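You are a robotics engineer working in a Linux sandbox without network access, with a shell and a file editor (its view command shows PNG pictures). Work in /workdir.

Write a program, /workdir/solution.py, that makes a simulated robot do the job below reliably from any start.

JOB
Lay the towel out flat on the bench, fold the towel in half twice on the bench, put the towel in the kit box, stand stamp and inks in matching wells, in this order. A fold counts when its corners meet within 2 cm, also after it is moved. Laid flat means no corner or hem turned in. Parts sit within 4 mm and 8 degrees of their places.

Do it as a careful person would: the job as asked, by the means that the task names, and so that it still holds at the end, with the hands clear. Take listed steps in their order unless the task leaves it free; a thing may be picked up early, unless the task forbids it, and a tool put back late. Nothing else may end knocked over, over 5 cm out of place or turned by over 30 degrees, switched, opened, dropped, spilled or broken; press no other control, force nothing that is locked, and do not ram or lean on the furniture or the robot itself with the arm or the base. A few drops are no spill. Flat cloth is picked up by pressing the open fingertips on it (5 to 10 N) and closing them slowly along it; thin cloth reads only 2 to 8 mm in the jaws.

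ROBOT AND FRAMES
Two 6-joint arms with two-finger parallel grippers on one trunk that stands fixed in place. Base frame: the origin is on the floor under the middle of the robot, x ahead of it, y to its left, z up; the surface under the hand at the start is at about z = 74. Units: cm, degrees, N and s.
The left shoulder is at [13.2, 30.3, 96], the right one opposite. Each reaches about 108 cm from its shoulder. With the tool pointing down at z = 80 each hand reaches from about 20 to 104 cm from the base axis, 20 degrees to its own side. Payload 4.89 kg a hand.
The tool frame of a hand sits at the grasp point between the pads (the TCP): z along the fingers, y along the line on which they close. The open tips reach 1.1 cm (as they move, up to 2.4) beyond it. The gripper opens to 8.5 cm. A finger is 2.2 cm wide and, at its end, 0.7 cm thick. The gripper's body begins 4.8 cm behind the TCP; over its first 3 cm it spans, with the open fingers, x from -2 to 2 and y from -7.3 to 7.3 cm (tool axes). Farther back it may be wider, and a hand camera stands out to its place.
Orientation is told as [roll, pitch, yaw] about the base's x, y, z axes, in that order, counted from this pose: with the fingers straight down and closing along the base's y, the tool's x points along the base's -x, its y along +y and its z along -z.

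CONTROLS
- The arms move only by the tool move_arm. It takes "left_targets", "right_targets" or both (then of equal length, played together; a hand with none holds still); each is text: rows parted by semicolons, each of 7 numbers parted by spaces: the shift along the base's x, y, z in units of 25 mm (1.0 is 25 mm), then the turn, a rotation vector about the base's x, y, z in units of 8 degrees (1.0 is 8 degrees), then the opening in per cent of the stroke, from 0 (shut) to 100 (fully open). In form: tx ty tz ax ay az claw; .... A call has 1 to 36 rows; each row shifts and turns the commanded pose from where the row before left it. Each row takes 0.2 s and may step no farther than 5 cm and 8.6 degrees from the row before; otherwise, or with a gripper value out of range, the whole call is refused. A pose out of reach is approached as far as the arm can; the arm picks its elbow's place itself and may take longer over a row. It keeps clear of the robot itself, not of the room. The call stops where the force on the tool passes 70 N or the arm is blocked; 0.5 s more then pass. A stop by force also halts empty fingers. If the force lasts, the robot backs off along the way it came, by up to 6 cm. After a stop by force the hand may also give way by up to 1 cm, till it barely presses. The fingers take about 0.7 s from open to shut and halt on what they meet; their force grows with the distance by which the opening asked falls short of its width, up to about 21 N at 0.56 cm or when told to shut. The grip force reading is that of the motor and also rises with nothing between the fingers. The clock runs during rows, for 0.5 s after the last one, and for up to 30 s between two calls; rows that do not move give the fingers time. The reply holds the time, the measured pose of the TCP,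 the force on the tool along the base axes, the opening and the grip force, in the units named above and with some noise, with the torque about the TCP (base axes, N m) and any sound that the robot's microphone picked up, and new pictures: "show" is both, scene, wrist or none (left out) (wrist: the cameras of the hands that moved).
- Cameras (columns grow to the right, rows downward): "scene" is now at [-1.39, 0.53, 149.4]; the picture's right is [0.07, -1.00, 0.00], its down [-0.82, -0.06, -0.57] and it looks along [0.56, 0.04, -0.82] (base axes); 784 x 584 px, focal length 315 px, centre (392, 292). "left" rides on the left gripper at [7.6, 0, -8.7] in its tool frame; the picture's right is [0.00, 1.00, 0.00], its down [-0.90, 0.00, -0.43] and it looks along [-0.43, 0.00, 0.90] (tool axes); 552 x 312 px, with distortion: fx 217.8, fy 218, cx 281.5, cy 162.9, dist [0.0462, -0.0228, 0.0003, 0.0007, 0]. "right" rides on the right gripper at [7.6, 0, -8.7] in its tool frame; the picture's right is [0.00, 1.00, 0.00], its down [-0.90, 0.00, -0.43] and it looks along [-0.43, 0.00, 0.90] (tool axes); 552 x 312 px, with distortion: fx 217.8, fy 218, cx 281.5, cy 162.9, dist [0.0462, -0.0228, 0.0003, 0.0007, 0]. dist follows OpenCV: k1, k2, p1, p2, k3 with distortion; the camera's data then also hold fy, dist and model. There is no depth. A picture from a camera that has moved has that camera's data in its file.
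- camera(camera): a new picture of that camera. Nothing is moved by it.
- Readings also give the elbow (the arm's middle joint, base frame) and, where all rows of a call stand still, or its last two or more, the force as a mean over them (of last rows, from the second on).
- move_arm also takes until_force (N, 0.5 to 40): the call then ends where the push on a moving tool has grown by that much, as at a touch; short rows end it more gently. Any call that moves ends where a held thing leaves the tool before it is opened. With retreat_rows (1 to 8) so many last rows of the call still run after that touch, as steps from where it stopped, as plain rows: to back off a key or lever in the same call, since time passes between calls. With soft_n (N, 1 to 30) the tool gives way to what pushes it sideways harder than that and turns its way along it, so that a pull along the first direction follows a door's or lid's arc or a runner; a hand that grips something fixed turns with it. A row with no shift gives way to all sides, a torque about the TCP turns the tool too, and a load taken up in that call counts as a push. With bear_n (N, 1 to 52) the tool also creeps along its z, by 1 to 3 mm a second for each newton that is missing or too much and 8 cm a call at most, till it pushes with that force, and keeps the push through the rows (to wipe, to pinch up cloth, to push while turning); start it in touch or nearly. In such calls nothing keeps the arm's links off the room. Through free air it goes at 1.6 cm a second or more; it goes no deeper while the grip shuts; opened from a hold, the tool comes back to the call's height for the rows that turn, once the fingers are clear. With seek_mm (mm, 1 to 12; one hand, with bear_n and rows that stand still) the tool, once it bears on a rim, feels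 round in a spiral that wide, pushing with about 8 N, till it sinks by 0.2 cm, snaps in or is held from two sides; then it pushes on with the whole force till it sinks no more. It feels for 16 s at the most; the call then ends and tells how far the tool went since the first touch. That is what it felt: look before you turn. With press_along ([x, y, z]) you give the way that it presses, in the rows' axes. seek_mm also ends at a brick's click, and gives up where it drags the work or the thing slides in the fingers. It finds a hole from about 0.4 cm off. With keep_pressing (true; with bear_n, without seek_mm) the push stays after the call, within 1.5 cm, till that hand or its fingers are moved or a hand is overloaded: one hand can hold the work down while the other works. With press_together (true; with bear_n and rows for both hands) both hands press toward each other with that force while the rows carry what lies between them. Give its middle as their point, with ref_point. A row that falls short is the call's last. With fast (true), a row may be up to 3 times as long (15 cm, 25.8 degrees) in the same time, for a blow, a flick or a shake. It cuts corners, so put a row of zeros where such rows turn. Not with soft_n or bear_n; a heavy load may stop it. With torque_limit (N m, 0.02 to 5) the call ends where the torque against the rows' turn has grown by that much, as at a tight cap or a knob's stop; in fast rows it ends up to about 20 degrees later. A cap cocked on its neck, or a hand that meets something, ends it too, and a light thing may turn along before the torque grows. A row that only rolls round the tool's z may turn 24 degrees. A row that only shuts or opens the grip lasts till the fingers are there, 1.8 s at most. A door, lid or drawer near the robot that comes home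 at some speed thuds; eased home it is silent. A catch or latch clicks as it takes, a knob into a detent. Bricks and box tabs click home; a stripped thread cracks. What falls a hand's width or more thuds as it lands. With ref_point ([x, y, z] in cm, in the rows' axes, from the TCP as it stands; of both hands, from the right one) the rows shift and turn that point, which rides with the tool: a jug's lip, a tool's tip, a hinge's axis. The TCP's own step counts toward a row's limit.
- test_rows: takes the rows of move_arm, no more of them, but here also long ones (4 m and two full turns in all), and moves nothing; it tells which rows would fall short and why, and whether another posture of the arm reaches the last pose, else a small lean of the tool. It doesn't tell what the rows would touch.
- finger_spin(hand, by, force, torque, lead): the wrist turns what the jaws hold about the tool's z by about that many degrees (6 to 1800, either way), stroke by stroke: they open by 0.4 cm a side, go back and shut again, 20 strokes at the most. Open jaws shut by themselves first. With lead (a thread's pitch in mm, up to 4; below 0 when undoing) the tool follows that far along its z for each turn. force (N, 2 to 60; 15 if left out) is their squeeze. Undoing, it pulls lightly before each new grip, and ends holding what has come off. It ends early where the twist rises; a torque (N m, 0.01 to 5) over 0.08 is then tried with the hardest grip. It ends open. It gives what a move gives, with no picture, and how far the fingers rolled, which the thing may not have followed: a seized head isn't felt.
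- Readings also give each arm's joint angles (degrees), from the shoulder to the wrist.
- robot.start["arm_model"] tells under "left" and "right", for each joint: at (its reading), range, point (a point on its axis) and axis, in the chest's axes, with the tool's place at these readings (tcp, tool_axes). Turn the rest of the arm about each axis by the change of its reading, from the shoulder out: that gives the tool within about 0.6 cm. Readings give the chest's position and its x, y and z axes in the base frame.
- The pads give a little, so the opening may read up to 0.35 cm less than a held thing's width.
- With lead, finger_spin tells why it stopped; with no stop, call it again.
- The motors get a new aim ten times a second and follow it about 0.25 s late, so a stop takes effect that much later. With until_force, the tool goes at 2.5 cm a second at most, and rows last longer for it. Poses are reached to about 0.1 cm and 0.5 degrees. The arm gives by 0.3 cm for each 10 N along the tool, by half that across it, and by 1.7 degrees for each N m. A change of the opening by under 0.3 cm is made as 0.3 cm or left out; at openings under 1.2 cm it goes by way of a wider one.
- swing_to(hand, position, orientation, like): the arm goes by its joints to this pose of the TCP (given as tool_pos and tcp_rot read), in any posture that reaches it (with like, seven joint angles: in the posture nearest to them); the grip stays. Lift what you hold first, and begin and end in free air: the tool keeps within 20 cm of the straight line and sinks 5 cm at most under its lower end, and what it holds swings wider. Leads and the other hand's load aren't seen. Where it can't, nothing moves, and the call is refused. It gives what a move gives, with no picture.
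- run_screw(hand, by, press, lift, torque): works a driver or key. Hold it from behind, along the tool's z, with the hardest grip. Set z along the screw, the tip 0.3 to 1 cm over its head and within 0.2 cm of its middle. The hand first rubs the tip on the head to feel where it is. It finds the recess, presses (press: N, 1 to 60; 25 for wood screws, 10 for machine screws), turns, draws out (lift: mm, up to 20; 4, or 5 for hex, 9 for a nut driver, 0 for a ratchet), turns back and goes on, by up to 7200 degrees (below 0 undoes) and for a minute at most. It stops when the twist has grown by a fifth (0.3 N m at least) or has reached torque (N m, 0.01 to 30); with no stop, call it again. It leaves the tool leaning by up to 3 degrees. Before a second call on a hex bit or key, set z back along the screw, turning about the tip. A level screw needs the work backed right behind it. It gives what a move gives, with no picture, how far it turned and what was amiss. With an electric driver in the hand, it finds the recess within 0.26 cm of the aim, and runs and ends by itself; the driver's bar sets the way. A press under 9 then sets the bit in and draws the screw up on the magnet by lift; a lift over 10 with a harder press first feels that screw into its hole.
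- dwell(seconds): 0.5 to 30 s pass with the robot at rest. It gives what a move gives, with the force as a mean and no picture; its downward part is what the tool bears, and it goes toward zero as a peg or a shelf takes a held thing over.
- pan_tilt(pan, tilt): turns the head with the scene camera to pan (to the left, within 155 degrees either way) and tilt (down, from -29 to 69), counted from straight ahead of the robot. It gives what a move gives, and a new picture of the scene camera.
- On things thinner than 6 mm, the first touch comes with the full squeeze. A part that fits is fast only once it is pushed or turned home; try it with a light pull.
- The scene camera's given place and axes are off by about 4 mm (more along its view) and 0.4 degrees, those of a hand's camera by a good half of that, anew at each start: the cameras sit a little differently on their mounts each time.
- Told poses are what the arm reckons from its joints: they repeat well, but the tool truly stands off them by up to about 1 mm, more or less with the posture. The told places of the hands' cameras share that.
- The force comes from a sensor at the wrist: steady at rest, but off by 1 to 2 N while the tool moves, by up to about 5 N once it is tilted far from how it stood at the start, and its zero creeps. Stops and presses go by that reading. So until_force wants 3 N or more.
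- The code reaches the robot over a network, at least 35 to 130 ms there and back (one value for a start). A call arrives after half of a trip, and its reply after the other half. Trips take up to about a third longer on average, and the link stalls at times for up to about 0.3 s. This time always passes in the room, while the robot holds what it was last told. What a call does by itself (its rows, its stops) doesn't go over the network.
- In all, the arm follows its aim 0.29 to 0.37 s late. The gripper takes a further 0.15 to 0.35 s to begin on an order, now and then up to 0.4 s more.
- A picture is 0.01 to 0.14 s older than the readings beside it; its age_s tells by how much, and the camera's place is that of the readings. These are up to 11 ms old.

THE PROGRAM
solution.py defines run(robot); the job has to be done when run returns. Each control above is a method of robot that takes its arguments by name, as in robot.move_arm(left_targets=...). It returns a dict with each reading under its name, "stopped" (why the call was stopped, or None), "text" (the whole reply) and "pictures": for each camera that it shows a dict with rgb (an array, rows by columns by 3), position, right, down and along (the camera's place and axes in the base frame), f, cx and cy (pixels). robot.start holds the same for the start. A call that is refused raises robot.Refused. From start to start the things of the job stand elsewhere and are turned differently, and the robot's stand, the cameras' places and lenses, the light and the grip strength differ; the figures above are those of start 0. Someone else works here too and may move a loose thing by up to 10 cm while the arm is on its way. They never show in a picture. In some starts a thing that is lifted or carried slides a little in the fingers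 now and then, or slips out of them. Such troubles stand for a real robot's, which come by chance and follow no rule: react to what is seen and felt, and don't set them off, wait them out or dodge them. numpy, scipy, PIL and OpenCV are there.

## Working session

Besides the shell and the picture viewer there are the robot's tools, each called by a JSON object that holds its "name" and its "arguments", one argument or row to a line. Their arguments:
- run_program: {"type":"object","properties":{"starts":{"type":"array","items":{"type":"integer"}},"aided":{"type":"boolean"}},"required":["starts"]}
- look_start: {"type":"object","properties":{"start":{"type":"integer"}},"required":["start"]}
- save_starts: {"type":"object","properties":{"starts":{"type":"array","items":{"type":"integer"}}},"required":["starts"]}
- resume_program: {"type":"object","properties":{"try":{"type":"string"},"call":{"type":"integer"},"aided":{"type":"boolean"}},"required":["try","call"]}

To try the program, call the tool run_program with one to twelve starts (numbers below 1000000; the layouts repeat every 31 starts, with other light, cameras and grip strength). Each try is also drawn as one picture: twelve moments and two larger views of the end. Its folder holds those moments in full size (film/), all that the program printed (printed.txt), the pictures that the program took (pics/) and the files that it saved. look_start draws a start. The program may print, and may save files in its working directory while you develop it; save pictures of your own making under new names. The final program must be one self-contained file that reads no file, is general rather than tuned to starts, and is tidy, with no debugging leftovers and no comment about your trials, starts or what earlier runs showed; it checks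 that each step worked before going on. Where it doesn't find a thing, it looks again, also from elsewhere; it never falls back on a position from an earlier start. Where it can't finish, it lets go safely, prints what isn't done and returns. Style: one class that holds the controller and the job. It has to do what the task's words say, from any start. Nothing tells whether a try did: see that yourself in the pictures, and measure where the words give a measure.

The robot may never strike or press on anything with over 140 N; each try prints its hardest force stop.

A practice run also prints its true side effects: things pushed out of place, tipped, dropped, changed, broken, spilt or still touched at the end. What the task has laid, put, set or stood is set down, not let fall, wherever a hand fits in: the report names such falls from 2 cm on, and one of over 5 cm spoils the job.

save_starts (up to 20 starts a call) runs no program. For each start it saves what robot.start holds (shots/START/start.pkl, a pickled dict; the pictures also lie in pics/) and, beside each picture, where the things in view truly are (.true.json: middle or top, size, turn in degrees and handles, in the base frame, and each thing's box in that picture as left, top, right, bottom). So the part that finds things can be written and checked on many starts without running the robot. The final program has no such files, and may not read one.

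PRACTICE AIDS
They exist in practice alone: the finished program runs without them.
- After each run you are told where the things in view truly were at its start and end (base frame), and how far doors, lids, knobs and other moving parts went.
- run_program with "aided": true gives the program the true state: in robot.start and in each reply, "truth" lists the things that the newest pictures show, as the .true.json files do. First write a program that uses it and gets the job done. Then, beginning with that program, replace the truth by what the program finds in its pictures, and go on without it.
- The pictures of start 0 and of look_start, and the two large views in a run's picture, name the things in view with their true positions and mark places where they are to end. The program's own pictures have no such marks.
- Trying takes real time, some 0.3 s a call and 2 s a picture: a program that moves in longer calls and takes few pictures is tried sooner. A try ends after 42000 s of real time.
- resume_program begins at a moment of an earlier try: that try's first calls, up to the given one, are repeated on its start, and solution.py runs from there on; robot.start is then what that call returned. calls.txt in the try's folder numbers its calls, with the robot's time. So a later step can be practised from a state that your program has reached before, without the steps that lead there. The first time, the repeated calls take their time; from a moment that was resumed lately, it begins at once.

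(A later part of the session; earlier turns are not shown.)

```bash
cd /workdir && cat src/55_smooth.py src/60_fold.py
```

```text
    # ------------------------------------------------------------------ smoothing

    def smooth_out(self, shape, tolerance):
        """Brush out turned edges while that helps.  Gives the outline, and whether it is flat."""
        totals = []
        if not self.well_placed(shape) and self.slide(shape):
            shape = self.find_towel()
        for swing in (0, 38, -38, 0, None):
            shape = self.scan(shape)
            flaws = self.flaws_of(shape)
            worst = max(flaw.size for pair in flaws for flaw in pair.values())
            totals.append(worst)
            stalled = swing is None or len(totals) > 2 and totals[-1] > 0.8 * totals[-3]
            if worst < 0.85 or stalled or not self.lies_open(shape):
                break
            for pair in flaws:
                self.brush({hand: flaw for hand, flaw in pair.items() if flaw.size > 0.8}, LAYER, swing)
            shape = self.find_towel()
        return shape, worst < tolerance

    def well_placed(self, shape):
        """Whether an open towel lies clear on the bench, with its far corners ready to be pinched."""
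        room = min(self.clearance(shape.outline).min(), self.on_bench(shape.outline).min() - 1)
        return self.gap(shape.centre, self.site.centre) < 1.5 or (
            room > 0.5 and self.plan_pair(self.corners_of(shape)["far"]) is not None)

    def flaws_of(self, shape):
        """How much cloth an open towel lacks at its corners and on its sides, in pairs by hand."""
        box, flaws = self.box_round(shape), list(self.corners_of(shape).values())
        lacks = np.maximum(np.tile([TOWEL_SHORT, TOWEL_LONG], 2) - box.sides - 0.6, 0)
        for i, corner in enumerate(box.corners):
            along = self.unit(box.corners[i - 3] - corner)
            out, lack = -self.leftward(along), (lacks[i - 1] + lacks[i - 3]) / 2
            way, notch = ((shape.outline - corner) @ np.column_stack([along, -out])).T
            off_middle = abs(way - box.sides[i] / 2)
            own = (off_middle < box.sides[i] / 2 - 6) & (notch < 12)
            worst = np.argmax(np.where(own, notch - 0.02 * off_middle, -np.inf))
            point = corner + way[worst] * along + lack * out
            hand = min(HANDS, key=lambda hand: self.gap(point, self.arms[hand].base))
            flaws.append({hand: SimpleNamespace(point=point, out=out, size=0.8 * (notch[worst] + lack))})
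        return flaws

    def pressings(self, hand, points):
        """The ways for the shut fingertips to go from point to point on the bench without turning."""
        now, heading = self.pose(hand)[3], self.heading(points[1] - points[0])
        lean = 1.05 * max((self.leaned(hand, self.at(point, BENCH_Z + 2, 0.0))[4:6] for point in points),
                          key=np.linalg.norm)
        for turn in (-90, 90, 0, 180):
            pose = self.unwound(hand, self.at(points[0], BENCH_Z, heading + turn, lean))
            pose[2] += abs(self.turn_of(pose).as_matrix()[2, :2]) @ FINGERTIP_HALVES
            last = self.shifted(pose, points[1] - points[0])
            if all(self.comfortable(hand, end, 0.4) and self.headroom(end, 0.0) > 0.6
                   for end in (pose, last)):
                yield SimpleNamespace(pose=pose, last=last,
                                      cost=(turn % 180 == 0) + abs(pose[3] - now) / 300)

    def hover(self, stands, height):
        self.travel({hand: self.raised(stand.pose, height) for hand, stand in stands.items()},
                    over=BENCH_Z + 8, opening=0.0)

    def brush(self, flaws, thickness, swing=0):
        """Lay standing cloth outward with a fingertip that skims along and lands on its edge.

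        The finger only presses once it stands still: dragged under load, the cloth stretches askew.
        """
        options = {}
        for hand, flaw in flaws.items():
            way = self.toward(self.heading(flaw.out) + SIDE[hand] * swing)
            line = flaw.point - flaw.out - np.outer(np.linspace(min(5 + 1.6 * flaw.size, 13), 0, 14), way)
            line = list(takewhile(lambda point: self.elbow_room(point) > 1.7, line))
            found = list(self.pressings(hand, [line[0], line[-1]])) if len(line) > 6 else []
            if found:
                options[hand] = found
        stands = self.cheapest(options, 0.0) if options else None
        if stands:
            self.hover(stands, 3.0)
            self.move({hand: [self.raised(stand.last + back * (stand.pose - stand.last), thickness + height)
                              for back, height in BRUSH_STROKE] for hand, stand in stands.items()},
                      step=0.8, ease=1)
            self.lift(stands, 7)

    def slide(self, shape):
        """Press on both ends of the open towel and slide it onto the site.  False if it can't."""
        corners = self.box_round(shape).corners
        middle, left = corners.mean(axis=0), self.unit([1, 1, -1, -1] @ corners)
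        leading = np.sign((self.site.centre - middle) @ self.site.ahead)
        for lead, half in product((9 * leading, 0, -9 * leading), (18, 13)):
            places = {hand: [middle - lead * self.leftward(left) + SIDE[hand] * half * left,
                             self.on_site(lead, SIDE[hand] * half)] for hand in HANDS}
            stands = self.cheapest({hand: list(self.pressings(hand, places[hand])) for hand in HANDS}, 0.0)
            if stands:
                self.hover(stands, 0.9)
                shares = np.pad(np.linspace(0, 1, 14), (4, 1), "edge")
                self.send({hand: self.rows_along(hand, self.pose(hand) + np.outer(shares, stand.last - stand.pose))
                           for hand, stand in stands.items()}, bear_n=4, press_along=[0, 0, -1])
                self.lift(HANDS, 7)
                self.towel_near = self.site.centre
                return True
        return False

    # ------------------------------------------------------------------ folding

    def inspect(self, long, short, tolerance):
        """The outline of the folded towel, which has to be a clean rectangle of this size."""
        shape = self.find_towel(20 + 0.68 * long)
        if min(max(self.misfit(shape, *size)) for size in permutations((long, short))) > tolerance:
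            raise RuntimeError("the towel's corners don't meet")
        return shape

    def fold_lengthwise(self, shape):
        """Bring the far hem over onto the near one, taut so that it can't roll under."""
        corners = self.corners_of(shape)
        grips, goals = self.plan_pair(corners["far"], True), corners["near"]
        if grips is None:
            raise RuntimeError("the far corners are out of reach")
        grips = self.take(grips, FOLDING_BITES, 0.115)
        starts = {hand: self.pose(hand) for hand in HANDS}
        self.carry({hand: [self.shifted(start, 2 * goals[hand].ahead, BENCH_Z + 5.5)]
                    for hand, start in starts.items()}, step=2.0)
        span = self.tauten(TOWEL_LONG + 0.5, dict.fromkeys(HANDS, 0.5))
        left, right = (goals[hand].point - 2 * np.cos(np.radians(grips[hand].slant)) * goals[hand].ahead
                       for hand in HANDS)
        paths = {}
        for hand, goal in goals.items():
            place = (left + right) / 2 + SIDE[hand] * span / 2 * self.unit(left - right)
            start = self.shifted(starts[hand], (span - self.gap(*starts.values())) / 2 * goal.aside)
            out = self.toward(self.heading(goal.ahead) - SIDE[hand] * grips[hand].slant)
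            last = self.laying_pose(hand, place, BENCH_Z + 1.2, grips[hand].last_yaw, out)
            paths[hand] = [self.shifted((1 - part) * start + part * last, z=BENCH_Z + height)
                           for part, height in FOLDING_ARC]
        self.carry(paths, step=2.0)
        self.release_corners()
        self.towel_near = shape.centre + TOWEL_SHORT / 4 * goals["left"].ahead
        self.brush(self.corners_of(self.find_towel())["near"], 2 * LAYER)

    def edge_grip(self, hand, point, out, bite, thickness):
        """A grip on an edge of the folded towel; or None."""
        pose = self.stance(hand, point - (bite - 0.8) / 2 * out, out, bite + 0.8,
                           self.roll_over(thickness, bite + 0.8))
        if pose is None:
            return None
        return SimpleNamespace(hand=hand, pose=pose, out=out, bite=bite, thickness=thickness,
                               anchor=point - bite * out)

    def take_edge(self, grip, least):
        """Pinch an edge.  If the jaws hold less than this, smooth it out again and give False."""
        self.pinch({grip.hand: grip}, grip.thickness)
        if self.width(grip.hand) > least:
            return True
        self.lift([grip.hand], -3.5, step=0.4, ease=1, until_force=3.5)
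        self.stroke({grip.hand: grip.out}, 7.0, 4, (0, 8, 5))
        self.lift([grip.hand], 9)
        return False

    def crosswise_plans(self, shape, bite):
        """The ways for one hand to take either end of the strip over to the other end."""
        corners = self.corners_of(shape)
        ends = {end: (corners["near"][end].point + corners["far"][end].point) / 2 for end in HANDS}
        for hand, end in product(HANDS, HANDS):
            out, stack = self.unit(ends[end] - ends[OTHER[end]]), corners["near"][OTHER[end]]
            grip = self.edge_grip(hand, ends[end], out, bite, 2 * LAYER)
            if grip is None:
                continue
            goal = ends[OTHER[end]] + (bite - 0.2) * out + 0.2 * stack.ahead
            last = self.laying_pose(hand, goal, BENCH_Z + 1.8, grip.pose[3], -out)
            path = [self.at((grip.anchor + goal) / 2, BENCH_Z + PAD_LONG - bite + 1.4, last[3]),
                    self.at(goal + 3.1 * out, BENCH_Z + 6.5, last[3], last[4:6] / 2), last]
            if self.gap(last, goal) < 0.1 and all(self.workable(hand, pose, 1.6)
                                                  for pose in (grip.pose, last)):
                cost = (np.hypot(*grip.pose[4:6]) + np.linalg.norm(last[4:6] - 35 * out)
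                        + 8 * out @ self.unit(shape.centre - self.box.bay))
                yield SimpleNamespace(grip=grip, path=path, stack=stack, cost=cost)

    def fold_crosswise(self, tolerance):
        """Fold the strip end over end.  Gives the heading of the new crease from the middle."""
        for bite in (4.8, 5.4, 4.4):
            shape = self.inspect(TOWEL_LONG, PAD_SHORT, tolerance)
            plan = min(self.crosswise_plans(shape, bite), key=lambda plan: plan.cost, default=None)
            if plan and self.take_edge(plan.grip, 0.235):
                hand, out = plan.grip.hand, plan.grip.out
                self.make_way(hand, plan.path)
                self.carry({hand: plan.path[:1]}, step=2.0, ease=3)
                self.carry({hand: plan.path[1:]}, step=1.5, ease=3)
                self.release({hand: -out}, draw=5.5)
                self.towel_near = shape.centre - PAD_LONG / 2 * out
                plan.stack.size = 2.0
                self.brush({hand: plan.stack}, 4 * LAYER,
                           0.7 * SIDE[hand] * self.wrap(self.heading(-out) - self.heading(plan.stack.out)))
                return self.heading(out)
        raise RuntimeError("the end of the folded towel could not be pinched")

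    # ------------------------------------------------------------------ into the box

    def box_towel(self, heading, tolerance):
        """Slide the towel behind the box, then draw it by its crease over the wall into the bay.

        It never hangs free, so its layers stay as they are.
        """
        bites = CREASE_BITES
        for _ in range(8):
            self.find_box()
            placing = self.placing(self.inspect(PAD_LONG, PAD_SHORT, tolerance), heading)
            ready, heading = self.ready_placing(placing[2]), placing[2]
            plan = self.plan_entry(placing, bites[0])
            if plan is None or self.gap(placing, ready) > 2.5 or abs(heading - ready[2]) > 7:
                heading = self.shove(self.route(placing, ready))
            elif self.take_edge(plan.grip, 0.14):
                return self.draw_in(plan, tolerance)
            else:
                bites = np.roll(bites, -1)
        raise RuntimeError("the towel could not be brought to the box")

    def placing(self, shape, heading):
        """Middle (x, y) and heading of the folded towel, which heads roughly this way."""
        corners = self.box_round(shape).corners
        sides = np.roll(corners, -1, axis=0) - corners
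        turns = [self.wrap(self.heading(way) - heading) for way in sides - np.roll(sides, 2, axis=0)]
        return np.append(corners.mean(axis=0), heading + min(turns, key=abs))

    def ready_placing(self, heading):
        """Where the towel has to lie, crease toward the box, for a hand to draw it in."""
        away = self.box.along * np.sign(self.box.along @ self.box.bay)
        heading += self.wrap(self.heading(-away) - heading)
        for gap, aside in product((7.5, 8.5, 6.5, 5.0, 3.5), (0, -2, 2, -4, 4)):
            middle = self.box.bay + (BOX_HALF + gap + PAD_LONG / 2) * away + aside * self.box.across
            if all(self.plan_entry(np.append(middle + error * away, heading), 2.0)
                   for error in (0.5, -0.5)):
                return np.append(middle, heading)
        raise RuntimeError("no hand reaches behind the box")

    def plan_entry(self, placing, bite):
        """A grip on the crease, and the pose in which it is laid in the bay; or None."""
        out = self.toward(placing[2])
        inward = self.box.along * np.sign(self.box.along @ out)
        goal = self.box.bay + (PAD_LONG / 2 - bite - 2.2) * inward
        grips = [self.edge_grip(hand, placing[:2] + PAD_LONG / 2 * out, out, bite, 4 * LAYER)
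                 for hand in HANDS]
        plans = []
        for grip, slope in product(filter(None, grips), (25, 15, 5, -5)):
            yaw = grip.pose[3] + self.wrap(self.heading(inward) - placing[2])
            last = self.at(goal, TRAY_Z + 1.5, yaw, -slope * inward)
            if self.workable(grip.hand, last, 1.6):
                plans.append(SimpleNamespace(grip=grip, last=last, inward=inward,
                                             cost=3 * np.hypot(*grip.pose[4:6]) - slope))
        return min(plans, key=lambda plan: plan.cost, default=None)

    def route(self, start, goal):
        """Placings that lead the folded towel to a goal, round whatever stands in between."""
        def cost(route):
            ahead = self.toward(route[:, 2]).T
            rim = route[:, None, :2] + RIM * [PAD_LONG, PAD_SHORT] @ np.stack(
                [ahead, self.leftward(ahead.T).T], axis=1)
            margin = np.minimum(self.clearance(rim), self.on_bench(rim)).min(axis=1)
            span = np.min([np.linalg.norm(route[:, :2] + 7 * ahead - arm.base[:2], axis=1)
                           for arm in self.arms.values()], axis=0)
            return (5 * np.maximum(3 - margin, 0).sum() + max(span.max(), 90)
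                    + 0.2 * np.linalg.norm(np.diff(rim, axis=0), axis=2).mean(axis=1).sum())

        vias = [(start + goal) / 2 + [x, y, share * (goal[2] - start[2])] for x, y, share
                in product(range(-6, 31, 3), range(-24, 25, 6), (0, -0.5, -0.25, 0.25, 0.5))]
        return min((np.vstack([np.linspace(start, via, 7), np.linspace(via, goal, 7)[1:]])
                    for via in vias), key=cost)

    def plan_shove(self, route):
        """The hand, and its poses, that follow most of a route without shifting on the towel."""
        best = SimpleNamespace(merit=-np.inf)
        for lean, forward, turn, hand in product((0, 15, -15, 27, -27, 38, -38), (0, 4, 7.5),
                                                 range(0, 360, 30), HANDS):
            strain = abs(lean) / 14 + forward / 10
            if (len(route) - strain > best.merit
                    and forward + 4.4 * abs(np.sin(np.radians(turn))) < 10):
                poses = (self.at(placing[:2] + forward * self.toward(placing[2]), BENCH_Z + 1.5,
                                 placing[2] + turn, lean * self.toward(placing[2] + turn))
                         for placing in route)
                poses = list(takewhile(lambda pose: self.workable(hand, pose, 8.0), poses))
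                twists = [self.posture(hand, pose).twist for pose in poses]
                if (len(poses) > 1 and len(poses) - strain > best.merit
                        and abs(np.diff(twists)).max() < 90):
                    best = SimpleNamespace(merit=len(poses) - strain, hand=hand, poses=poses)
        if best.merit == -np.inf:
            raise RuntimeError("no hand can slide the towel")
        return best.hand, best.poses

    def shove(self, route):
        """Press two spread fingertips on the towel and slide it.  Gives its new heading."""
        hand, poses = self.plan_shove(route)
        self.make_way(hand, poses)
        self.touch_down({hand: poses[0]}, {hand: 8.0})
        z = self.pose(hand)[2]
        self.move({hand: [self.shifted(pose, z=z) for pose in poses[1:]]}, step=1.5, bear_n=5)
        self.lift([hand], 9)
        reached = min(range(len(poses)), key=lambda i: np.linalg.norm(
            np.append(poses[i][:2] - self.pose(hand)[:2], self.wrap(poses[i][3] - self.pose(hand)[3]) / 5)))
        self.towel_near = route[reached, :2]
        return route[reached, 2]

    def draw_in(self, plan, tolerance):
        """Draw the pinched towel over the wall, lay it in the bay, and see that it lies there."""
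        hand, start = plan.grip.hand, self.pose(plan.grip.hand)
        path = [self.at(start[:2] + plan.inward, BENCH_Z + 7, start[3], -25 * plan.inward),
                self.shifted(plan.last, -3 * plan.inward, BENCH_Z + 6), plan.last]
        self.make_way(hand, path)
        self.carry({hand: path}, step=1.2, ease=3)
        self.release({hand: plan.inward}, draw=1.4)
        self.towel_near = self.box.bay
        self.find_box()
        shape = self.inspect(PAD_LONG, PAD_SHORT, tolerance + 1.5)
        if self.depth_in_bay(shape.outline).min() < -1.0:
            raise RuntimeError("the towel hangs over the wall of the box")
```

```bash
cd /workdir && cat src/70_parts.py; cat dev/x.py dev/harness.py dev/gaps.py dev/build.sh; cat tmp/fake.py; cat dev/ed.py
```

```text
    # ------------------------------------------------------------------ stamp and inks

    def view_from(self, point, height, yaw):
        """A picture by the right hand, with its camera straight above a point."""
        pose = self.at(point + 7.6 * self.toward(yaw), BENCH_Z + height, yaw)
        self.travel({"right": pose}, over=BENCH_Z + min(height, 12))
        return self.picture("right")

    def edge_slopes(self, picture, grid):
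        """Softly normalised brightness gradients on a level plane, away from the pots."""
        rgb, valid = self.sample(picture, grid.points)
        inked = np.max([self.ink_strength(rgb, ink) for ink in INKS], axis=0) > 0
        usable = ndimage.binary_erosion(valid & ~self.tidied(inked, 10), iterations=3)
        light = cv2.GaussianBlur(np.log(rgb.sum(axis=2) + 30), (0, 0), 0.08 / grid.cell)
        slopes = np.dstack(np.gradient(light, grid.cell)) * usable[..., None]
        return slopes / (np.linalg.norm(slopes, axis=2, keepdims=True) + 0.15)

    def stamp_in(self, pictures, near, half):
        """Middle and yaw of the stamp: where block, knob and green dot fit in all pictures."""
        cell, yaws = 0.1, np.arange(-45, 45, 3)
        dot, block, knob = (self.grid_around(near, half, cell, TRAY_Z + height)
                            for height in (1.5, BLOCK_HEIGHT, STAMP_HEIGHT - 0.9))

        def beside(layer, by):
            shift = np.float32([[1, 0, -by[1] / cell], [0, 1, -by[0] / cell]])
            return cv2.warpAffine(np.float32(layer), shift, layer.shape[::-1])

        def square_fit(slopes, yaw):
            sides = []
            for out in (self.toward(yaw), self.toward(yaw + 90)):
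                end = np.round(17 * self.leftward(out)[::-1]).astype(int)
                line = cv2.line(np.zeros((41, 41), np.float32), 20 - end, 20 + end, 1)
                edge = np.sqrt(abs(cv2.filter2D(slopes @ out, -1, line / line.sum())))
                sides += [beside(edge, sign * STAMP_SIDE / 2 * out) for sign in (-1, 1)]
            return np.mean(sides, axis=0) ** 2

        fit, green = 0.0, 0.0
        for picture in pictures:
            slopes = self.edge_slopes(picture, knob)
            fit += np.mean([beside(abs(slopes @ out) - abs(slopes @ self.leftward(out)),
                                   KNOB_RADIUS * out)
                            for out in map(self.toward, range(0, 360, 15))], axis=0)
            slopes = self.edge_slopes(picture, block)
            fit = fit + np.array([square_fit(slopes, yaw) for yaw in yaws])
            rgb, valid = self.sample(picture, dot.points)
            mask = valid & (self.ink_strength(cv2.blur(rgb, (3, 3)), "green") > -0.15)
            pots = cv2.dilate(np.uint8(self.tidied(mask, 13)), self.disc(12)) > 0
            green = np.maximum(green, cv2.blur(np.float32(mask & ~pots), (9, 9)))
        fit = fit / len(pictures) + 0.3 * np.array(
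            [np.max([beside(green, STAMP_SIDE / 2 * self.toward(yaw + turn))
                     for turn in (0, 90, 180, 270)], axis=0) for yaw in yaws])
        fit[:, self.depth_in_box(block.points) > -1] = 0
        best = np.unravel_index(fit.argmax(), fit.shape)
        return (block.points[best[1:]][:2], yaws[best[0]], fit[best])

    def find_stamp(self):
        near = self.parts["stamp"]
        for height, half in ((10, 9), (16, 16), (10, 9)):
            pictures = [self.view_from(near + aside, height, 90.0)
                        for aside in ((6, -9), (-6, -9), (0, -1))]
            middle, yaw, fit = self.stamp_in(pictures, near, half)
            if fit > 0.68:
                if self.gap(middle, near) < 3:
                    return middle, yaw
                near = middle
        raise RuntimeError("the stamp was not found")

    def find_pot(self, ink):
        near = self.parts[ink]
        for height, yaw in ((9, 0.0), (28, 90.0), (9, 0.0), (38, 45.0), (9, 0.0)):
            picture = self.view_from(near - (height > 9) * 6 * self.toward(yaw), height, yaw)
            grid = self.grid_around(near, height, 0.04 if height == 9 else 0.1, TRAY_Z + POT_HEIGHT)
            cap = self.round_things(picture, grid, ink, CAP_RADIUS, False)
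            if cap is not None:
                if height == 9 and self.gap(cap, near) < 1.2:
                    return cap
                near = cap
        raise RuntimeError(f"the {ink} pot was not found")

    def find_well(self, name):
        """Look straight down on a well's ring; the stamp's well lies beyond the red one."""
        for _ in range(3):
            ink = "red" if name == "stamp" else name
            ring = self.box.wells[ink]
            picture = self.view_from(ring, 9, self.heading(self.box.along))
            found = self.round_things(picture, self.grid_around(ring, 5, 0.03, WELL_Z), ink,
                                      RING_RADIUS, True)
            if found is not None and self.gap(found, ring) < 0.6:
                return self.box.wells[name] + found - ring
            self.find_box()
        raise RuntimeError(f"the well for the {name} was not found")

    def finger_room(self, name, yaw):
        """How far from a part's middle the fingers are clear of other parts and box walls."""
        for reach in np.arange(2.0, 5.0, 0.2):
            fingers = self.parts[name] + np.outer([-reach, reach], self.toward(yaw + 90))
            if (abs(self.depth_in_box(fingers)).min() < 0.5
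                    or any(self.gap(finger, place) < 2.1 for finger in fingers
                           for other, place in self.parts.items() if other != name)):
                break
        return reach

    def clasp(self, point, height, yaw, size, play=2.0):
        """Come down round a part and shut the right hand.  True if it feels the right size."""
        pose = self.at(point, TRAY_Z + height, yaw)
        self.travel({"right": self.shifted(pose, z=TRAY_Z + 7)}, over=TRAY_Z + 7, opening=size + play)
        return self.move({"right": [pose]}, step=1.0, until_force=5) and self.squeeze(size)

    def squeeze(self, size):
        openings = [*np.linspace(self.opening["right"], size - 0.6, 6)[1:], 0, 0]
        self.opening["right"] = 0.0
        self.send({"right": [[0, 0, 0.004 * (-1) ** row, 0, 0, 0, 100 * opening / STROKE]
                             for row, opening in enumerate(openings)]})
        return abs(self.width("right") - size + 0.05) < 0.3

    def let_go_of_part(self, z=TRAY_Z + 9):
        self.set_jaws(["right"], min(self.width("right") + 0.7, STROKE))
        self.go({"right": [self.shifted(self.pose("right"), z=z)]}, step=2.0)

    def pick_stamp(self):
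        """Square the block to the hand, then grip the knob with the tips resting on the block."""
        self.parts["stamp"], yaw = self.find_stamp()
        upright = self.heading(self.box.along)
        yaw = upright + self.wrap(yaw - upright, 90)
        yaw, crosswise = sorted((yaw, yaw + 90), key=lambda a: -min(self.finger_room("stamp", a), 3.8))
        if self.finger_room("stamp", crosswise) > 3.1:
            self.clasp(self.parts["stamp"], 1.6, crosswise, STAMP_SIDE, play=1.1)
            self.parts["stamp"] = self.pose("right")[:2]
            self.let_go_of_part()
        if not self.clasp(self.parts["stamp"], 1.2, yaw, STAMP_SIDE):
            return False
        pose = self.pose("right")
        self.let_go_of_part(TRAY_Z + BLOCK_HEIGHT + 0.9)
        self.set_jaws(["right"], 2 * KNOB_RADIUS + 0.45)
        self.move({"right": [self.shifted(pose, z=TRAY_Z + BLOCK_HEIGHT - 0.8)]}, step=0.2, until_force=3)
        return self.squeeze(2 * KNOB_RADIUS)

    def pick_pot(self, ink):
        self.parts[ink] = self.find_pot(ink)
        yaw = max(self.heading(self.box.along) + np.array([0, 20, -20, 45, -45, 90]),
                  key=lambda a: min(self.finger_room(ink, a), 3.8))
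        return self.clasp(self.parts[ink], GRIP_HEIGHT[ink], yaw, 2 * CAP_RADIUS)

    def set_down(self, name, goal):
        """Carry the held part just clear of all else, and lower it until it touches."""
        start = self.pose("right")
        way = np.linspace(start[:2], goal[:2], 20)
        tops = [PART_HEIGHT[other] for other, place in self.parts.items()
                if other != name and np.linalg.norm(way - place, axis=1).min() < 5.2]
        z = TRAY_Z + GRIP_HEIGHT[name] + max([BOX_DEPTH, *tops]) + 1.3
        self.go({"right": [self.shifted(start, z=z)]}, step=2.0)
        self.go({"right": [self.shifted(goal, z=z)]}, step=3.0)
        self.move({"right": [self.shifted(goal, z=goal[2] + 2.5), self.shifted(goal, z=goal[2] - 0.8)]},
                  step=0.35, until_force=3.5)

    def insert(self, name, well):
        """Put the held part into its well; if it won't go in, put it back where it stood."""
        home = self.pose("right")
        deep = TRAY_Z + GRIP_HEIGHT[name] + 0.8
        self.set_down(name, self.at(well, TRAY_Z + GRIP_HEIGHT[name], self.heading(self.box.along)))
        if self.pose("right")[2] > deep:
            self.send({"right": [[0] * 7] * 3}, bear_n=6, seek_mm=3)
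        if self.pose("right")[2] > deep:
            self.set_down(name, home)
            return False
        self.parts[name] = self.pose("right")[:2]
        return True

    def top_felt(self, point, expected):
        """The height at which the shut fingertips meet something under them."""
        pose = self.at(point, expected + 2.6, self.pose("right")[3])
        self.go({"right": [pose]}, opening=0.0)
        self.move({"right": [self.shifted(pose, z=expected - 0.8)]}, step=0.3, until_force=4)
        felt = self.pose("right")[2]
        self.go({"right": [self.shifted(pose, z=BENCH_Z + 10)]})
        return felt

    def seat(self, name):
        """Stand the stamp or a pot in its well, and feel that it is down."""
        top = TRAY_Z + PART_HEIGHT[name]
        for _ in range(4):
            self.opening["right"] = STROKE
            well = self.find_well(name)
            held = self.pick_stamp() if name == "stamp" else self.pick_pot(name)
            placed = held and self.insert(name, well)
            self.let_go_of_part()
            if placed and abs(self.top_felt(self.parts[name], top) - top) < 0.3:
                return
        raise RuntimeError(f"the {name} is not in its well")

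ARCS=[FOLDING_ARC,((0.14,7.5),(0.33,13.0),(0.48,14.8),(0.66,14.0),(0.81,11.2),(0.93,6.8),(0.97,1.6),(1.0,1.2))]
@guarded
def run(j):
    global HEM_GRIPS,FOLDING_ARC
    j.survey(); log('>> @site',j.site.centre,j.site.angle)
    odd=int(j.robot.start['pictures']['scene']['rgb'].sum())%4
    for k in range(3):
        FOLDING_ARC=ARCS[(odd+k)%2]
        j.phase=''; shape=j.lay_flat(); log('>> FLAT',j.n,round(j.state['time']),'arc',(odd+k)%2)
        try:
            j.phase='f1'; j.fold_lengthwise(shape)
            j.phase='f2'; h=j.fold_crosswise(3)
            j.phase='bx'; j.box_towel(h,3); log('>> BOXED',j.n,round(j.state['time']))
        except RuntimeError as e:
            log('>> ERR',j.n,str(e)[:100]); j.phase=''; j.put_down()
class Late(Exception): pass
_ft=Dev.find_towel
def _limited(self,*a):
    if self.state['time']>(720 if self.phase else 620): raise Late()
    return _ft(self,*a)
Dev.find_towel=_limited

import builtins, pickle, time, sys, traceback
np.set_printoptions(precision=1, suppress=True, linewidth=200)
def log(*a):
    with open('log.txt','a') as f: builtins.print(*a,file=f)
def r1(v): return np.round(np.asarray(v,float),1).tolist()
class Dev(KitJob):
    def __init__(self, robot):
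        super().__init__(robot); self.n=0; self.truth={}; self.t0=time.time(); self.note(robot.start,'start')
    def note(self,r,control):
        for t in r.get('truth') or []: self.truth[t['name']+('_top' if 'top' in t else '')]=t
        with open('states.pkl','ab') as f: pickle.dump((self.n,control,{k:v for k,v in self.state.items() if k not in('pictures','truth')},dict(self.truth),dict(self.mount_error)),f)
    limit=1000
    def call(self, control, **kw):
        if self.state['time']-self.robot.start['time']>self.limit: raise TimeoutError('late')
        names=[f.name for f in traceback.extract_stack()[:-1] if f.name not in('call','send','move','go','run','<module>','<dictcomp>','<listcomp>','picture','wrapper') and hasattr(self,f.name)]
        try: r=super().call(control,**kw)
        except self.robot.Refused as e:
            log('REFUSED',control,'/'.join(names),str(e)[:200]); raise
        self.n+=1; self.note(r,control); s=self.state
        hands=[h for h in HANDS if h+'_targets' in kw]
        log(f"{self.n} t{s['time']:.0f} r{time.time()-self.t0:.0f}",'/'.join(names[-3:]),kw.get('camera',''),*[f"{h[0]}{r1(self.pose(h))} F{r1(s[h+'_force'])} w{s[h+'_grip_width']}".replace(', ',',') for h in hands],(r.get('stopped') or '')[:90] if hands else '')
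        if 'seek_mm' in kw: log('   ',[l for l in r['text'].split('\n') if 'touch' in l or 'felt' in l or 'drag' in l])
        if getattr(self,'watch',None) and hands: t=self.truth[self.watch]; log('      ',t['centre'],t['yaw'],t['tilt'],self.truth['kit box']['centre'],self.truth['kit box']['yaw'],np.round(self.pose('right'),2).tolist(),s['right_torque'])
        return r
    def tw(self,tag=''):
        t=self.truth.get('towel')
        if t: log('   TOWEL',tag,str(t['own_corners']).replace(', ',','),t['lies_open'],t['top_z'])
    def keep(self,name,obj):
        pickle.dump(obj,open(name+'.pkl','wb'))
def guarded(f):
    def run(robot):
        j=Dev(robot)
        try: f(j)
        except Exception: log(traceback.format_exc()); print('EXC',traceback.format_exc()[-120:])
    return run
def traced(name):
    f=getattr(KitJob,name)
    def wrapper(self,*a,**k):
        self.keep('ctx%03d'%self.n,{x:v for x,v in vars(self).items() if x in('bench','box','parts','site','towel_near','mount_error','done')}) if name in('find_towel',) else None
        try: r=f(self,*a,**k)
        except RuntimeError as e: log('>>',name,'FAILED at',self.n,str(e)[:90]); raise
        if name in('find_towel','scan'):
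            b=self.box_round(r); t=self.truth.get('towel',{})
            if b and t and r.area>1400:
                K=np.array(t['own_corners']); W=self.unit(np.roll(b.corners,-1,0)-b.corners); o=[]
                for i,c in enumerate(b.corners):
                    k=K[np.linalg.norm(K[:,:2]-c,axis=1).argmin()]; o.append(r1([(k[:2]-c)@W[i],-(k[:2]-c)@W[i-1],k[2]-74.1,b.missing[i]]))
                log('>> CORN',name,self.n,str(o).replace(' ',''))
            log('>> SEEN',self.n,'area',round(r.area/16.27),'true',t.get('lies_open'),*([b.sides,b.missing,round(b.stray,1)] if b else []),'Z',*([np.array(t['own_corners'])[:,2]-74.1,np.linalg.norm(np.diff(np.array(t['own_corners']+t['own_corners'][:1])[:,:2],axis=0),axis=1)] if t else []))
            self.draw(r,f'v{self.n:03d}')
        elif name=='pinch':
            K=np.array(self.truth['towel']['own_corners']) if 'towel' in self.truth else np.zeros((1,3)); out=[]
            for h,g in a[0].items():
                d=K-self.pose(h)[:3]; i=np.linalg.norm(d,axis=1).argmin()
                out+=[h[0],'w',self.width(h),'c%d'%i,np.array([d[i,:2]@g.out,d[i,:2]@self.leftward(g.out),d[i,2]]),'lean',round(np.hypot(*g.pose[4:6])),'sl',round(getattr(g,'slant',0)),'sw',round(self.wrap(self.heading(g.out)-self.heading(getattr(g,'tip',g).out)))]
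            log('>> pinch',self.n,*out)
        elif name in('release','put_down'): self.tw()
        if name=='brush' and not a[0]: return r
        if name in('trail','spread','put_down','slide','brush','scan'): log('>>',name,'done',self.n)
        return r
    setattr(Dev,name,wrapper)
for name in('find_towel','pinch','release','spread','draw_out','trail','put_down','slide','brush','scan'): traced(name)
def _sil(self,pictures,*a):
    self.last=pictures; return KitJob.silhouette(self,pictures,*a)
def _draw(self,shape,name):
    g=self.grid_around(shape.centre,36,0.2,74.25); W=0; I=0
    for p in self.last:
        rgb,v=self.sample(p,g.points); ray=g.points-p.position; w=(v*(ray[...,2]**2/(ray**2).sum(2))**16)[...,None]; W=W+w; I=I+w*rgb
    im=np.clip(I/(W+1e-30),0,255).astype(np.uint8)[::-1,::-1,::-1].copy()
    px=lambda p:tuple(int(round(v)) for v in (len(im)-1-(np.asarray(p)[:2]-g.origin)/g.cell)[::-1])
    for p,c in zip(shape.outline[::4],shape.cut[::4]): cv2.circle(im,px(p),0,(0,0,255) if c else (0,255,0))
    for t in self.tips_of(shape):
        if t.angle<140: cv2.putText(im,str(round(t.angle)),px(t.point+3*t.out+[-1,2]),0,.35,(0,0,160))
    for i,c in enumerate(self.truth.get('towel',{}).get('own_corners',[])): cv2.circle(im,px(c),3,(255,0,255))
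    cv2.putText(im,name,(3,12),0,.45,(0,0,0)); cv2.imwrite(name+'.png',im)
Dev.silhouette=_sil; Dev.draw=_draw
def resumed(f):
    """for resume_program: finds the earlier try by its start state and restores the job's memory"""
    def run(robot):
        import zlib,base64
        saved=pickle.loads(zlib.decompress(base64.b64decode(SAVED)))
        key=min(saved,key=lambda k:abs(saved[k][0]['time']-robot.start['time'])*0.05+np.linalg.norm(np.subtract(saved[k][0]['left_tool_pos'],robot.start['left_tool_pos']))+np.linalg.norm(np.subtract(saved[k][0]['right_tool_pos'],robot.start['right_tool_pos'])))
        st,ctx=saved[key]
        robot.start.setdefault('arm_model',st['arm_model'])
        for k,v in st.items(): robot.start.setdefault(k,v)
        j=Dev(robot); vars(j).update(ctx); j.key=key; log('>> resumed',key)
        j.bench.grid=j.grid(ROOM,0.5,BENCH_Z); j.bench.inside=np.minimum(np.float32(j.bench.inside),j.bench.grid.points[...,0]-20); j.bench.clear=np.float32(j.bench.clear)
        for h in HANDS:
            if j.width(h)<1: j.opening[h]=0.0
        try: f(j)
        except Exception: log(traceback.format_exc()); print('EXC',traceback.format_exc()[-120:])
    return run
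def gaps(j,tag):
    if 'towel' not in j.truth: return
    K=np.array(j.truth['towel']['own_corners']); d=lambda a,b:round(float(np.linalg.norm(K[a]-K[b])),1)
    A=np.array([[*j.site.ahead,0],[*j.site.left,0],[0,0,1]]); low=K[:,2].argmin()
    log('>> GAP',tag,j.n,'03/12',d(0,3),d(1,2),*(['01/23',d(0,1),d(2,3),'02/13',d(0,2),d(1,3),str(r1((K-[*K[low,:2],74.1])@A.T)).replace(' ','')] if d(0,1)<25 else [r1(A@(K[0]-K[3])),r1(A@(K[1]-K[2]))]),'top',round(j.truth['towel']['top_z']-74,1))
def after(name,tag,look=False):
    f=getattr(Dev,name)
    def wrapper(self,*a,**k):
        if self.phase and name=='release':
            for h in a[0]: self.call('camera',camera=h)
            gaps(self,self.phase+'.hold'); log('>> w',*[(h[0],self.width(h),0) for h in a[0]])
        r=f(self,*a,**k)
        if self.phase:
            if look:
                for h in a[0]: self.call('camera',camera=h)
            gaps(self,self.phase+'.'+tag)
            if name=='find_towel':
                b=self.box_round(r); log('>> BOX',self.n,b.sides,b.missing,round(b.stray,1))
            if name=='pinch': log('>> w',*[(h[0],self.width(h),float(g.bite),round(np.hypot(*g.pose[4:6]))) for h,g in a[0].items()])
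        return r
    setattr(Dev,name,wrapper)
Dev.phase=''
after('release','rel',True); after('find_towel','see'); after('pinch','pin',True)
after('brush','br',True)
#!/bin/bash
# usage: build.sh [wrapper files]
cd /workdir; cat src/*.py > dev/core.py; cat dev/core.py "$@" > solution.py; python3 -m py_compile solution.py
# smoke test of the motion code with a kinematic stand-in for the robot
import sys; sys.path.insert(0,'dev')
from off import *
def shp(j,c,u,L,W):
    v=j.leftward(u); K=[c+a*L/2*u+b*W/2*v for a,b in((1,1),(-1,1),(-1,-1),(1,-1))]
    o=j.evened(np.vstack([np.linspace(K[i],K[(i+1)%4],200)[:-1] for i in range(4)])); g=j.grid_around(c,40,1,74)
    return SimpleNamespace(outline=o,centre=c,area=L*W,cut=np.zeros(len(o),bool),pictures=[],grid=g,weave=np.ones((80,80),complex))
def fake(s):
    j=job(s); j.T=0; j.low=99; j.W=0.19
    def call(control,**k):
        n=0; R={h:np.array([r.split() for r in k[h+'_targets'].split(';')],float) for h in HANDS if h+'_targets' in k}
        for h,r in R.items():
            assert len(r)<=36 and np.linalg.norm(r[:,:3],axis=1).max()<=2 and np.linalg.norm(r[:,3:6],axis=1).max()<=8.6/8,(len(r),r); n=len(r)
        for i in range(n):
            for h,r in R.items():
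                j.state[h+'_tool_pos']=j.state[h+'_tool_pos']+2.5*r[i,:3]*(0.7 if 'until_force' in k else 1)
                j.state[h+'_tcp_rot']=(Rotation.from_rotvec(8*r[i,3:6],degrees=True)*Rotation.from_euler('xyz',j.state[h+'_tcp_rot'],degrees=True)).as_euler('xyz',degrees=True)
                j.state[h+'_grip_width']=max(r[i,6]*.085,j.W if 'bear_n' in k and r[0,6]>0 or j.width(h)==j.W else 0)
            j.low=min(j.low,j.room_between({h:j.pose(h) for h in HANDS}))
        j.T+=n*.2+.5; j.state['stopped']=None; return {'stopped':None}
    j.call=call; j.picture=lambda c:None; j.find_box=lambda:None
    j.silhouette=lambda *a:j.shape
    j.towel_near=j.site.centre; j.park(*HANDS)
    return j
if __name__=='__main__':
  for s in map(int,sys.argv[1:]):
    j=fake(s); j.shape=shp(j,j.on_site(0,0),j.site.left,47.3,34.4)
    j.spread(j.best_pair(j.shape,[])); j.slide(shp(j,j.on_site(3,2),j.site.left,47.3,34.4))
    for sw in(0,38,-38):
        for p in j.flaws_of(j.shape): j.brush(p,.1,sw)
    sh=j.lay_flat(); r=j.release_corners
    def rel(): r(); j.shape=shp(j,j.on_site(-8.6,0),j.site.left,47.3,17.2)
    j.release_corners=rel; j.fold_lengthwise(sh); j.W=.3; j.fold_crosswise(2); print(s,round(j.T),round(j.low,1))
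def sub(f,a,b):
    f='/workdir/src/'+f if '/' not in f else f
    s=open(f).read(); assert s.count(a)==1,(f,a,s.count(a)); open(f,'w').write(s.replace(a,b))
def method(f,name,new):
    import re
    f='/workdir/src/'+f; s=open(f).read()
    m=re.search(r'(    @staticmethod\n)?    def '+name+r'\(.*?\n(?=\n    (def |@|# ---)|\n*\Z)',s,re.S); assert m,name
    rest=s[m.end():]
    open(f,'w').write(s[:m.start()]+(new.strip('\n')+'\n'+rest if new else rest[1:]))
```

```bash
cd /workdir && ls tmp | tr '\n' ' '; echo; ls runs | sed 's/_start.*//' | uniq -c | tr '\n' ' '; echo; for d in tmp/src_*; do echo $d $(grep -h "    def " $d/60*.py | sed 's/.*def \([a-z_]*\).*/\1/' | tr '\n' ' '); done; ls runs/038_start0 | head -20 | tr '\n' ' '; ls runs/038_start0/pics | wc -l
```

```text
a.png c.py e.py f.py fake.py g.py i.py k.py l l.png m0.png m1.png m2.png m3.png m4.png p.py ps.py q.py r.png s.py sh13.pkl sh15.pkl src_016 src_029 src_031 src_035 src_038 tr.txt x.py z.py z2.py z3.py 
      1 003       4 004       1 005       1 006       6 007       8 008       6 009      10 010       4 011       1 012       6 013       1 014       9 015       8 016       8 017       1 018       1 019       1 020       1 021       1 022       1 023       1 024       1 025       1 026       1 027       1 028       1 029       8 030       8 031       1 032       1 033      12 034       6 035       1 036       1 037      12 038 
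tmp/src_016 fold_lengthwise
tmp/src_029 fold_lengthwise fold_paths plan_crosswise
tmp/src_031 inspect mirrored fold_lengthwise edge_grip take_edge crosswise_plans fold_crosswise box_towel placing ready_placing plan_entry route cost plan_shove shove draw_in
tmp/src_035 inspect fold_lengthwise edge_grip take_edge crosswise_plans fold_crosswise box_towel placing ready_placing plan_entry route cost plan_shove shove draw_in
tmp/src_038 inspect fold_lengthwise edge_grip take_edge crosswise_plans fold_crosswise box_towel placing ready_placing plan_entry route cost plan_shove shove draw_in
calls.txt ctx009.pkl ctx025.pkl ctx044.pkl ctx060.pkl ctx071.pkl ctx096.pkl ctx110.pkl ctx121.pkl ctx132.pkl ctx147.pkl ctx161.pkl ctx172.pkl ctx187.pkl ctx198.pkl ctx209.pkl ctx224.pkl ctx235.pkl ctx246.pkl ctx261.pkl 280
```

```bash
cd /workdir && grep -l "bx\.\|box\." runs/*/log.txt | tr '\n' ' '; cat dev/gs.py; cat dev/off.py
```

```text
runs/010_start5/log.txt runs/010_start9/log.txt runs/022_start12/log.txt runs/023_start12/log.txt runs/026_start12/log.txt runs/031_start1/log.txt runs/031_start11/log.txt runs/031_start2/log.txt runs/031_start8/log.txt runs/034_start16/log.txt runs/034_start17/log.txt runs/034_start22/log.txt runs/034_start29/log.txt runs/034_start4/log.txt runs/034_start7/log.txt runs/034_start9/log.txt runs/038_start0/log.txt runs/038_start1/log.txt runs/038_start17/log.txt runs/038_start22/log.txt runs/038_start29/log.txt runs/038_start4/log.txt runs/038_start9/log.txt # compact summary of towel runs: gs.py RUNPREFIX
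import sys,glob,re; sys.path.insert(0,'dev'); from t5 import *
for run in sorted(glob.glob('runs/'+sys.argv[1]+'*'),key=lambda r:int(r.split('start')[1])):
    R={r[0]:r for r in recs(run)}; o=[]
    for l in open(run+'/log.txt'):
        w=l.split()
        if l.startswith('>> GAP') and not w[2].endswith('pin'):
            K=np.array(R[int(w[3])][3]['towel']['own_corners']); D=np.linalg.norm(K[:,None]-K,axis=2)
            o.append(f'{w[2]}@{w[3]} '+(f'{D.max():.1f}' if D.max()<25 else f'{D[0,3]:.1f}/{D[1,2]:.1f}'))
        elif l.startswith('>> w'): o.append('w'+','.join(re.findall(r"', ([\d.]+),",l)))
        elif re.match('>> (FLAT|BOXED|ERR|PART|DONE)',l): o.append(('\n  ' if 'FLAT' in l else '')+' '.join(w[1:])[:60])
        elif re.match(r'\w*Error',l): o.append(l.strip()[:80])
    print(run[5:],' '.join(o))
import sys,pickle,numpy as np
sys.path.insert(0,'/workdir/dev')
from core import *
np.set_printoptions(precision=1,suppress=True,linewidth=200)
LAY={0:(67,15.5),1:(82,-29.5),2:(67,10.5),3:(82,-19.5),4:(87,-14.5),5:(97,-34.5),6:(87,-24.5),7:(77,-24.5),8:(67,-24.5),9:(92,-29.5),11:(62,-9.5),12:(62,10.5),15:(97,-24.5),16:(72,20.5),17:(102,-19.5),18:(72,15.5),22:(77,10.5),25:(82,-39.5),26:(72,-19.5),29:(87,-54.5)}
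def job(s):
    st=pickle.load(open('/workdir/shots/%d/start.pkl'%s,'rb'))
    j=KitJob(SimpleNamespace(start=st)); b=np.array(LAY[s])+[.3,0]
    g=j.grid(ROOM,.5,74); P=g.points[...,:2]
    j.bench=SimpleNamespace(grid=g,inside=np.min([41.5,79]-abs(P-b),axis=2),clutter=np.linalg.norm(P-b-[-5.3,-58],axis=2)<14)
    c=b+[-23.5,5]; j.box=SimpleNamespace(along=np.array([1.,0]),across=np.array([0,1.]),centre=c,bay=c+[0,3.3])
    j.parts={n:b+[-21+d,-18] for n,d in zip(INKS+('stamp',),(-12,-6,6,12,0))}
    j.mark_obstacles(); j.site=j.choose_site(); return j
import glob,json
from t5 import recs
_R={}
def replay(run,n,j=None):
    """the job as it was at camera call n of a run, and that picture"""
    R=_R.setdefault(run,None) or recs('/workdir/runs/'+run); _R[run]=R
    cams=[r for r in R if r[1] in('camera','pan_tilt')]; fs=sorted(glob.glob(f'/workdir/runs/{run}/pics/*.png'),key=lambda f:int(f.split('/')[-1].split('_')[0]))[-len(cams):]
    r,f=next((r,f) for r,f in zip(cams,fs) if r[0]==n)
    if j is None:
        j=KitJob(SimpleNamespace(start=r[2])); cs=sorted(glob.glob(f'/workdir/runs/{run}/ctx*.pkl'))
        vars(j).update(pickle.load(open(([c for c in cs if int(c.split('ctx')[1][:-4])<=n] or cs[:1])[-1],'rb')))
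    j.state.update(r[2]); j.truth=r[3]; raw=json.load(open(f[:-3]+'json')); raw['rgb']=cv2.imread(f)[...,::-1]; j.file=f
    return j,j.prepared(f.split('_')[-1][:-4],raw)
def sheet(T,c):
    T=list(T); T+=[T[0]*0]*(-len(T)%c); cv2.imwrite('/workdir/tmp/a.png',np.vstack([np.hstack(T[i:i+c]) for i in range(0,len(T),c)]))
```

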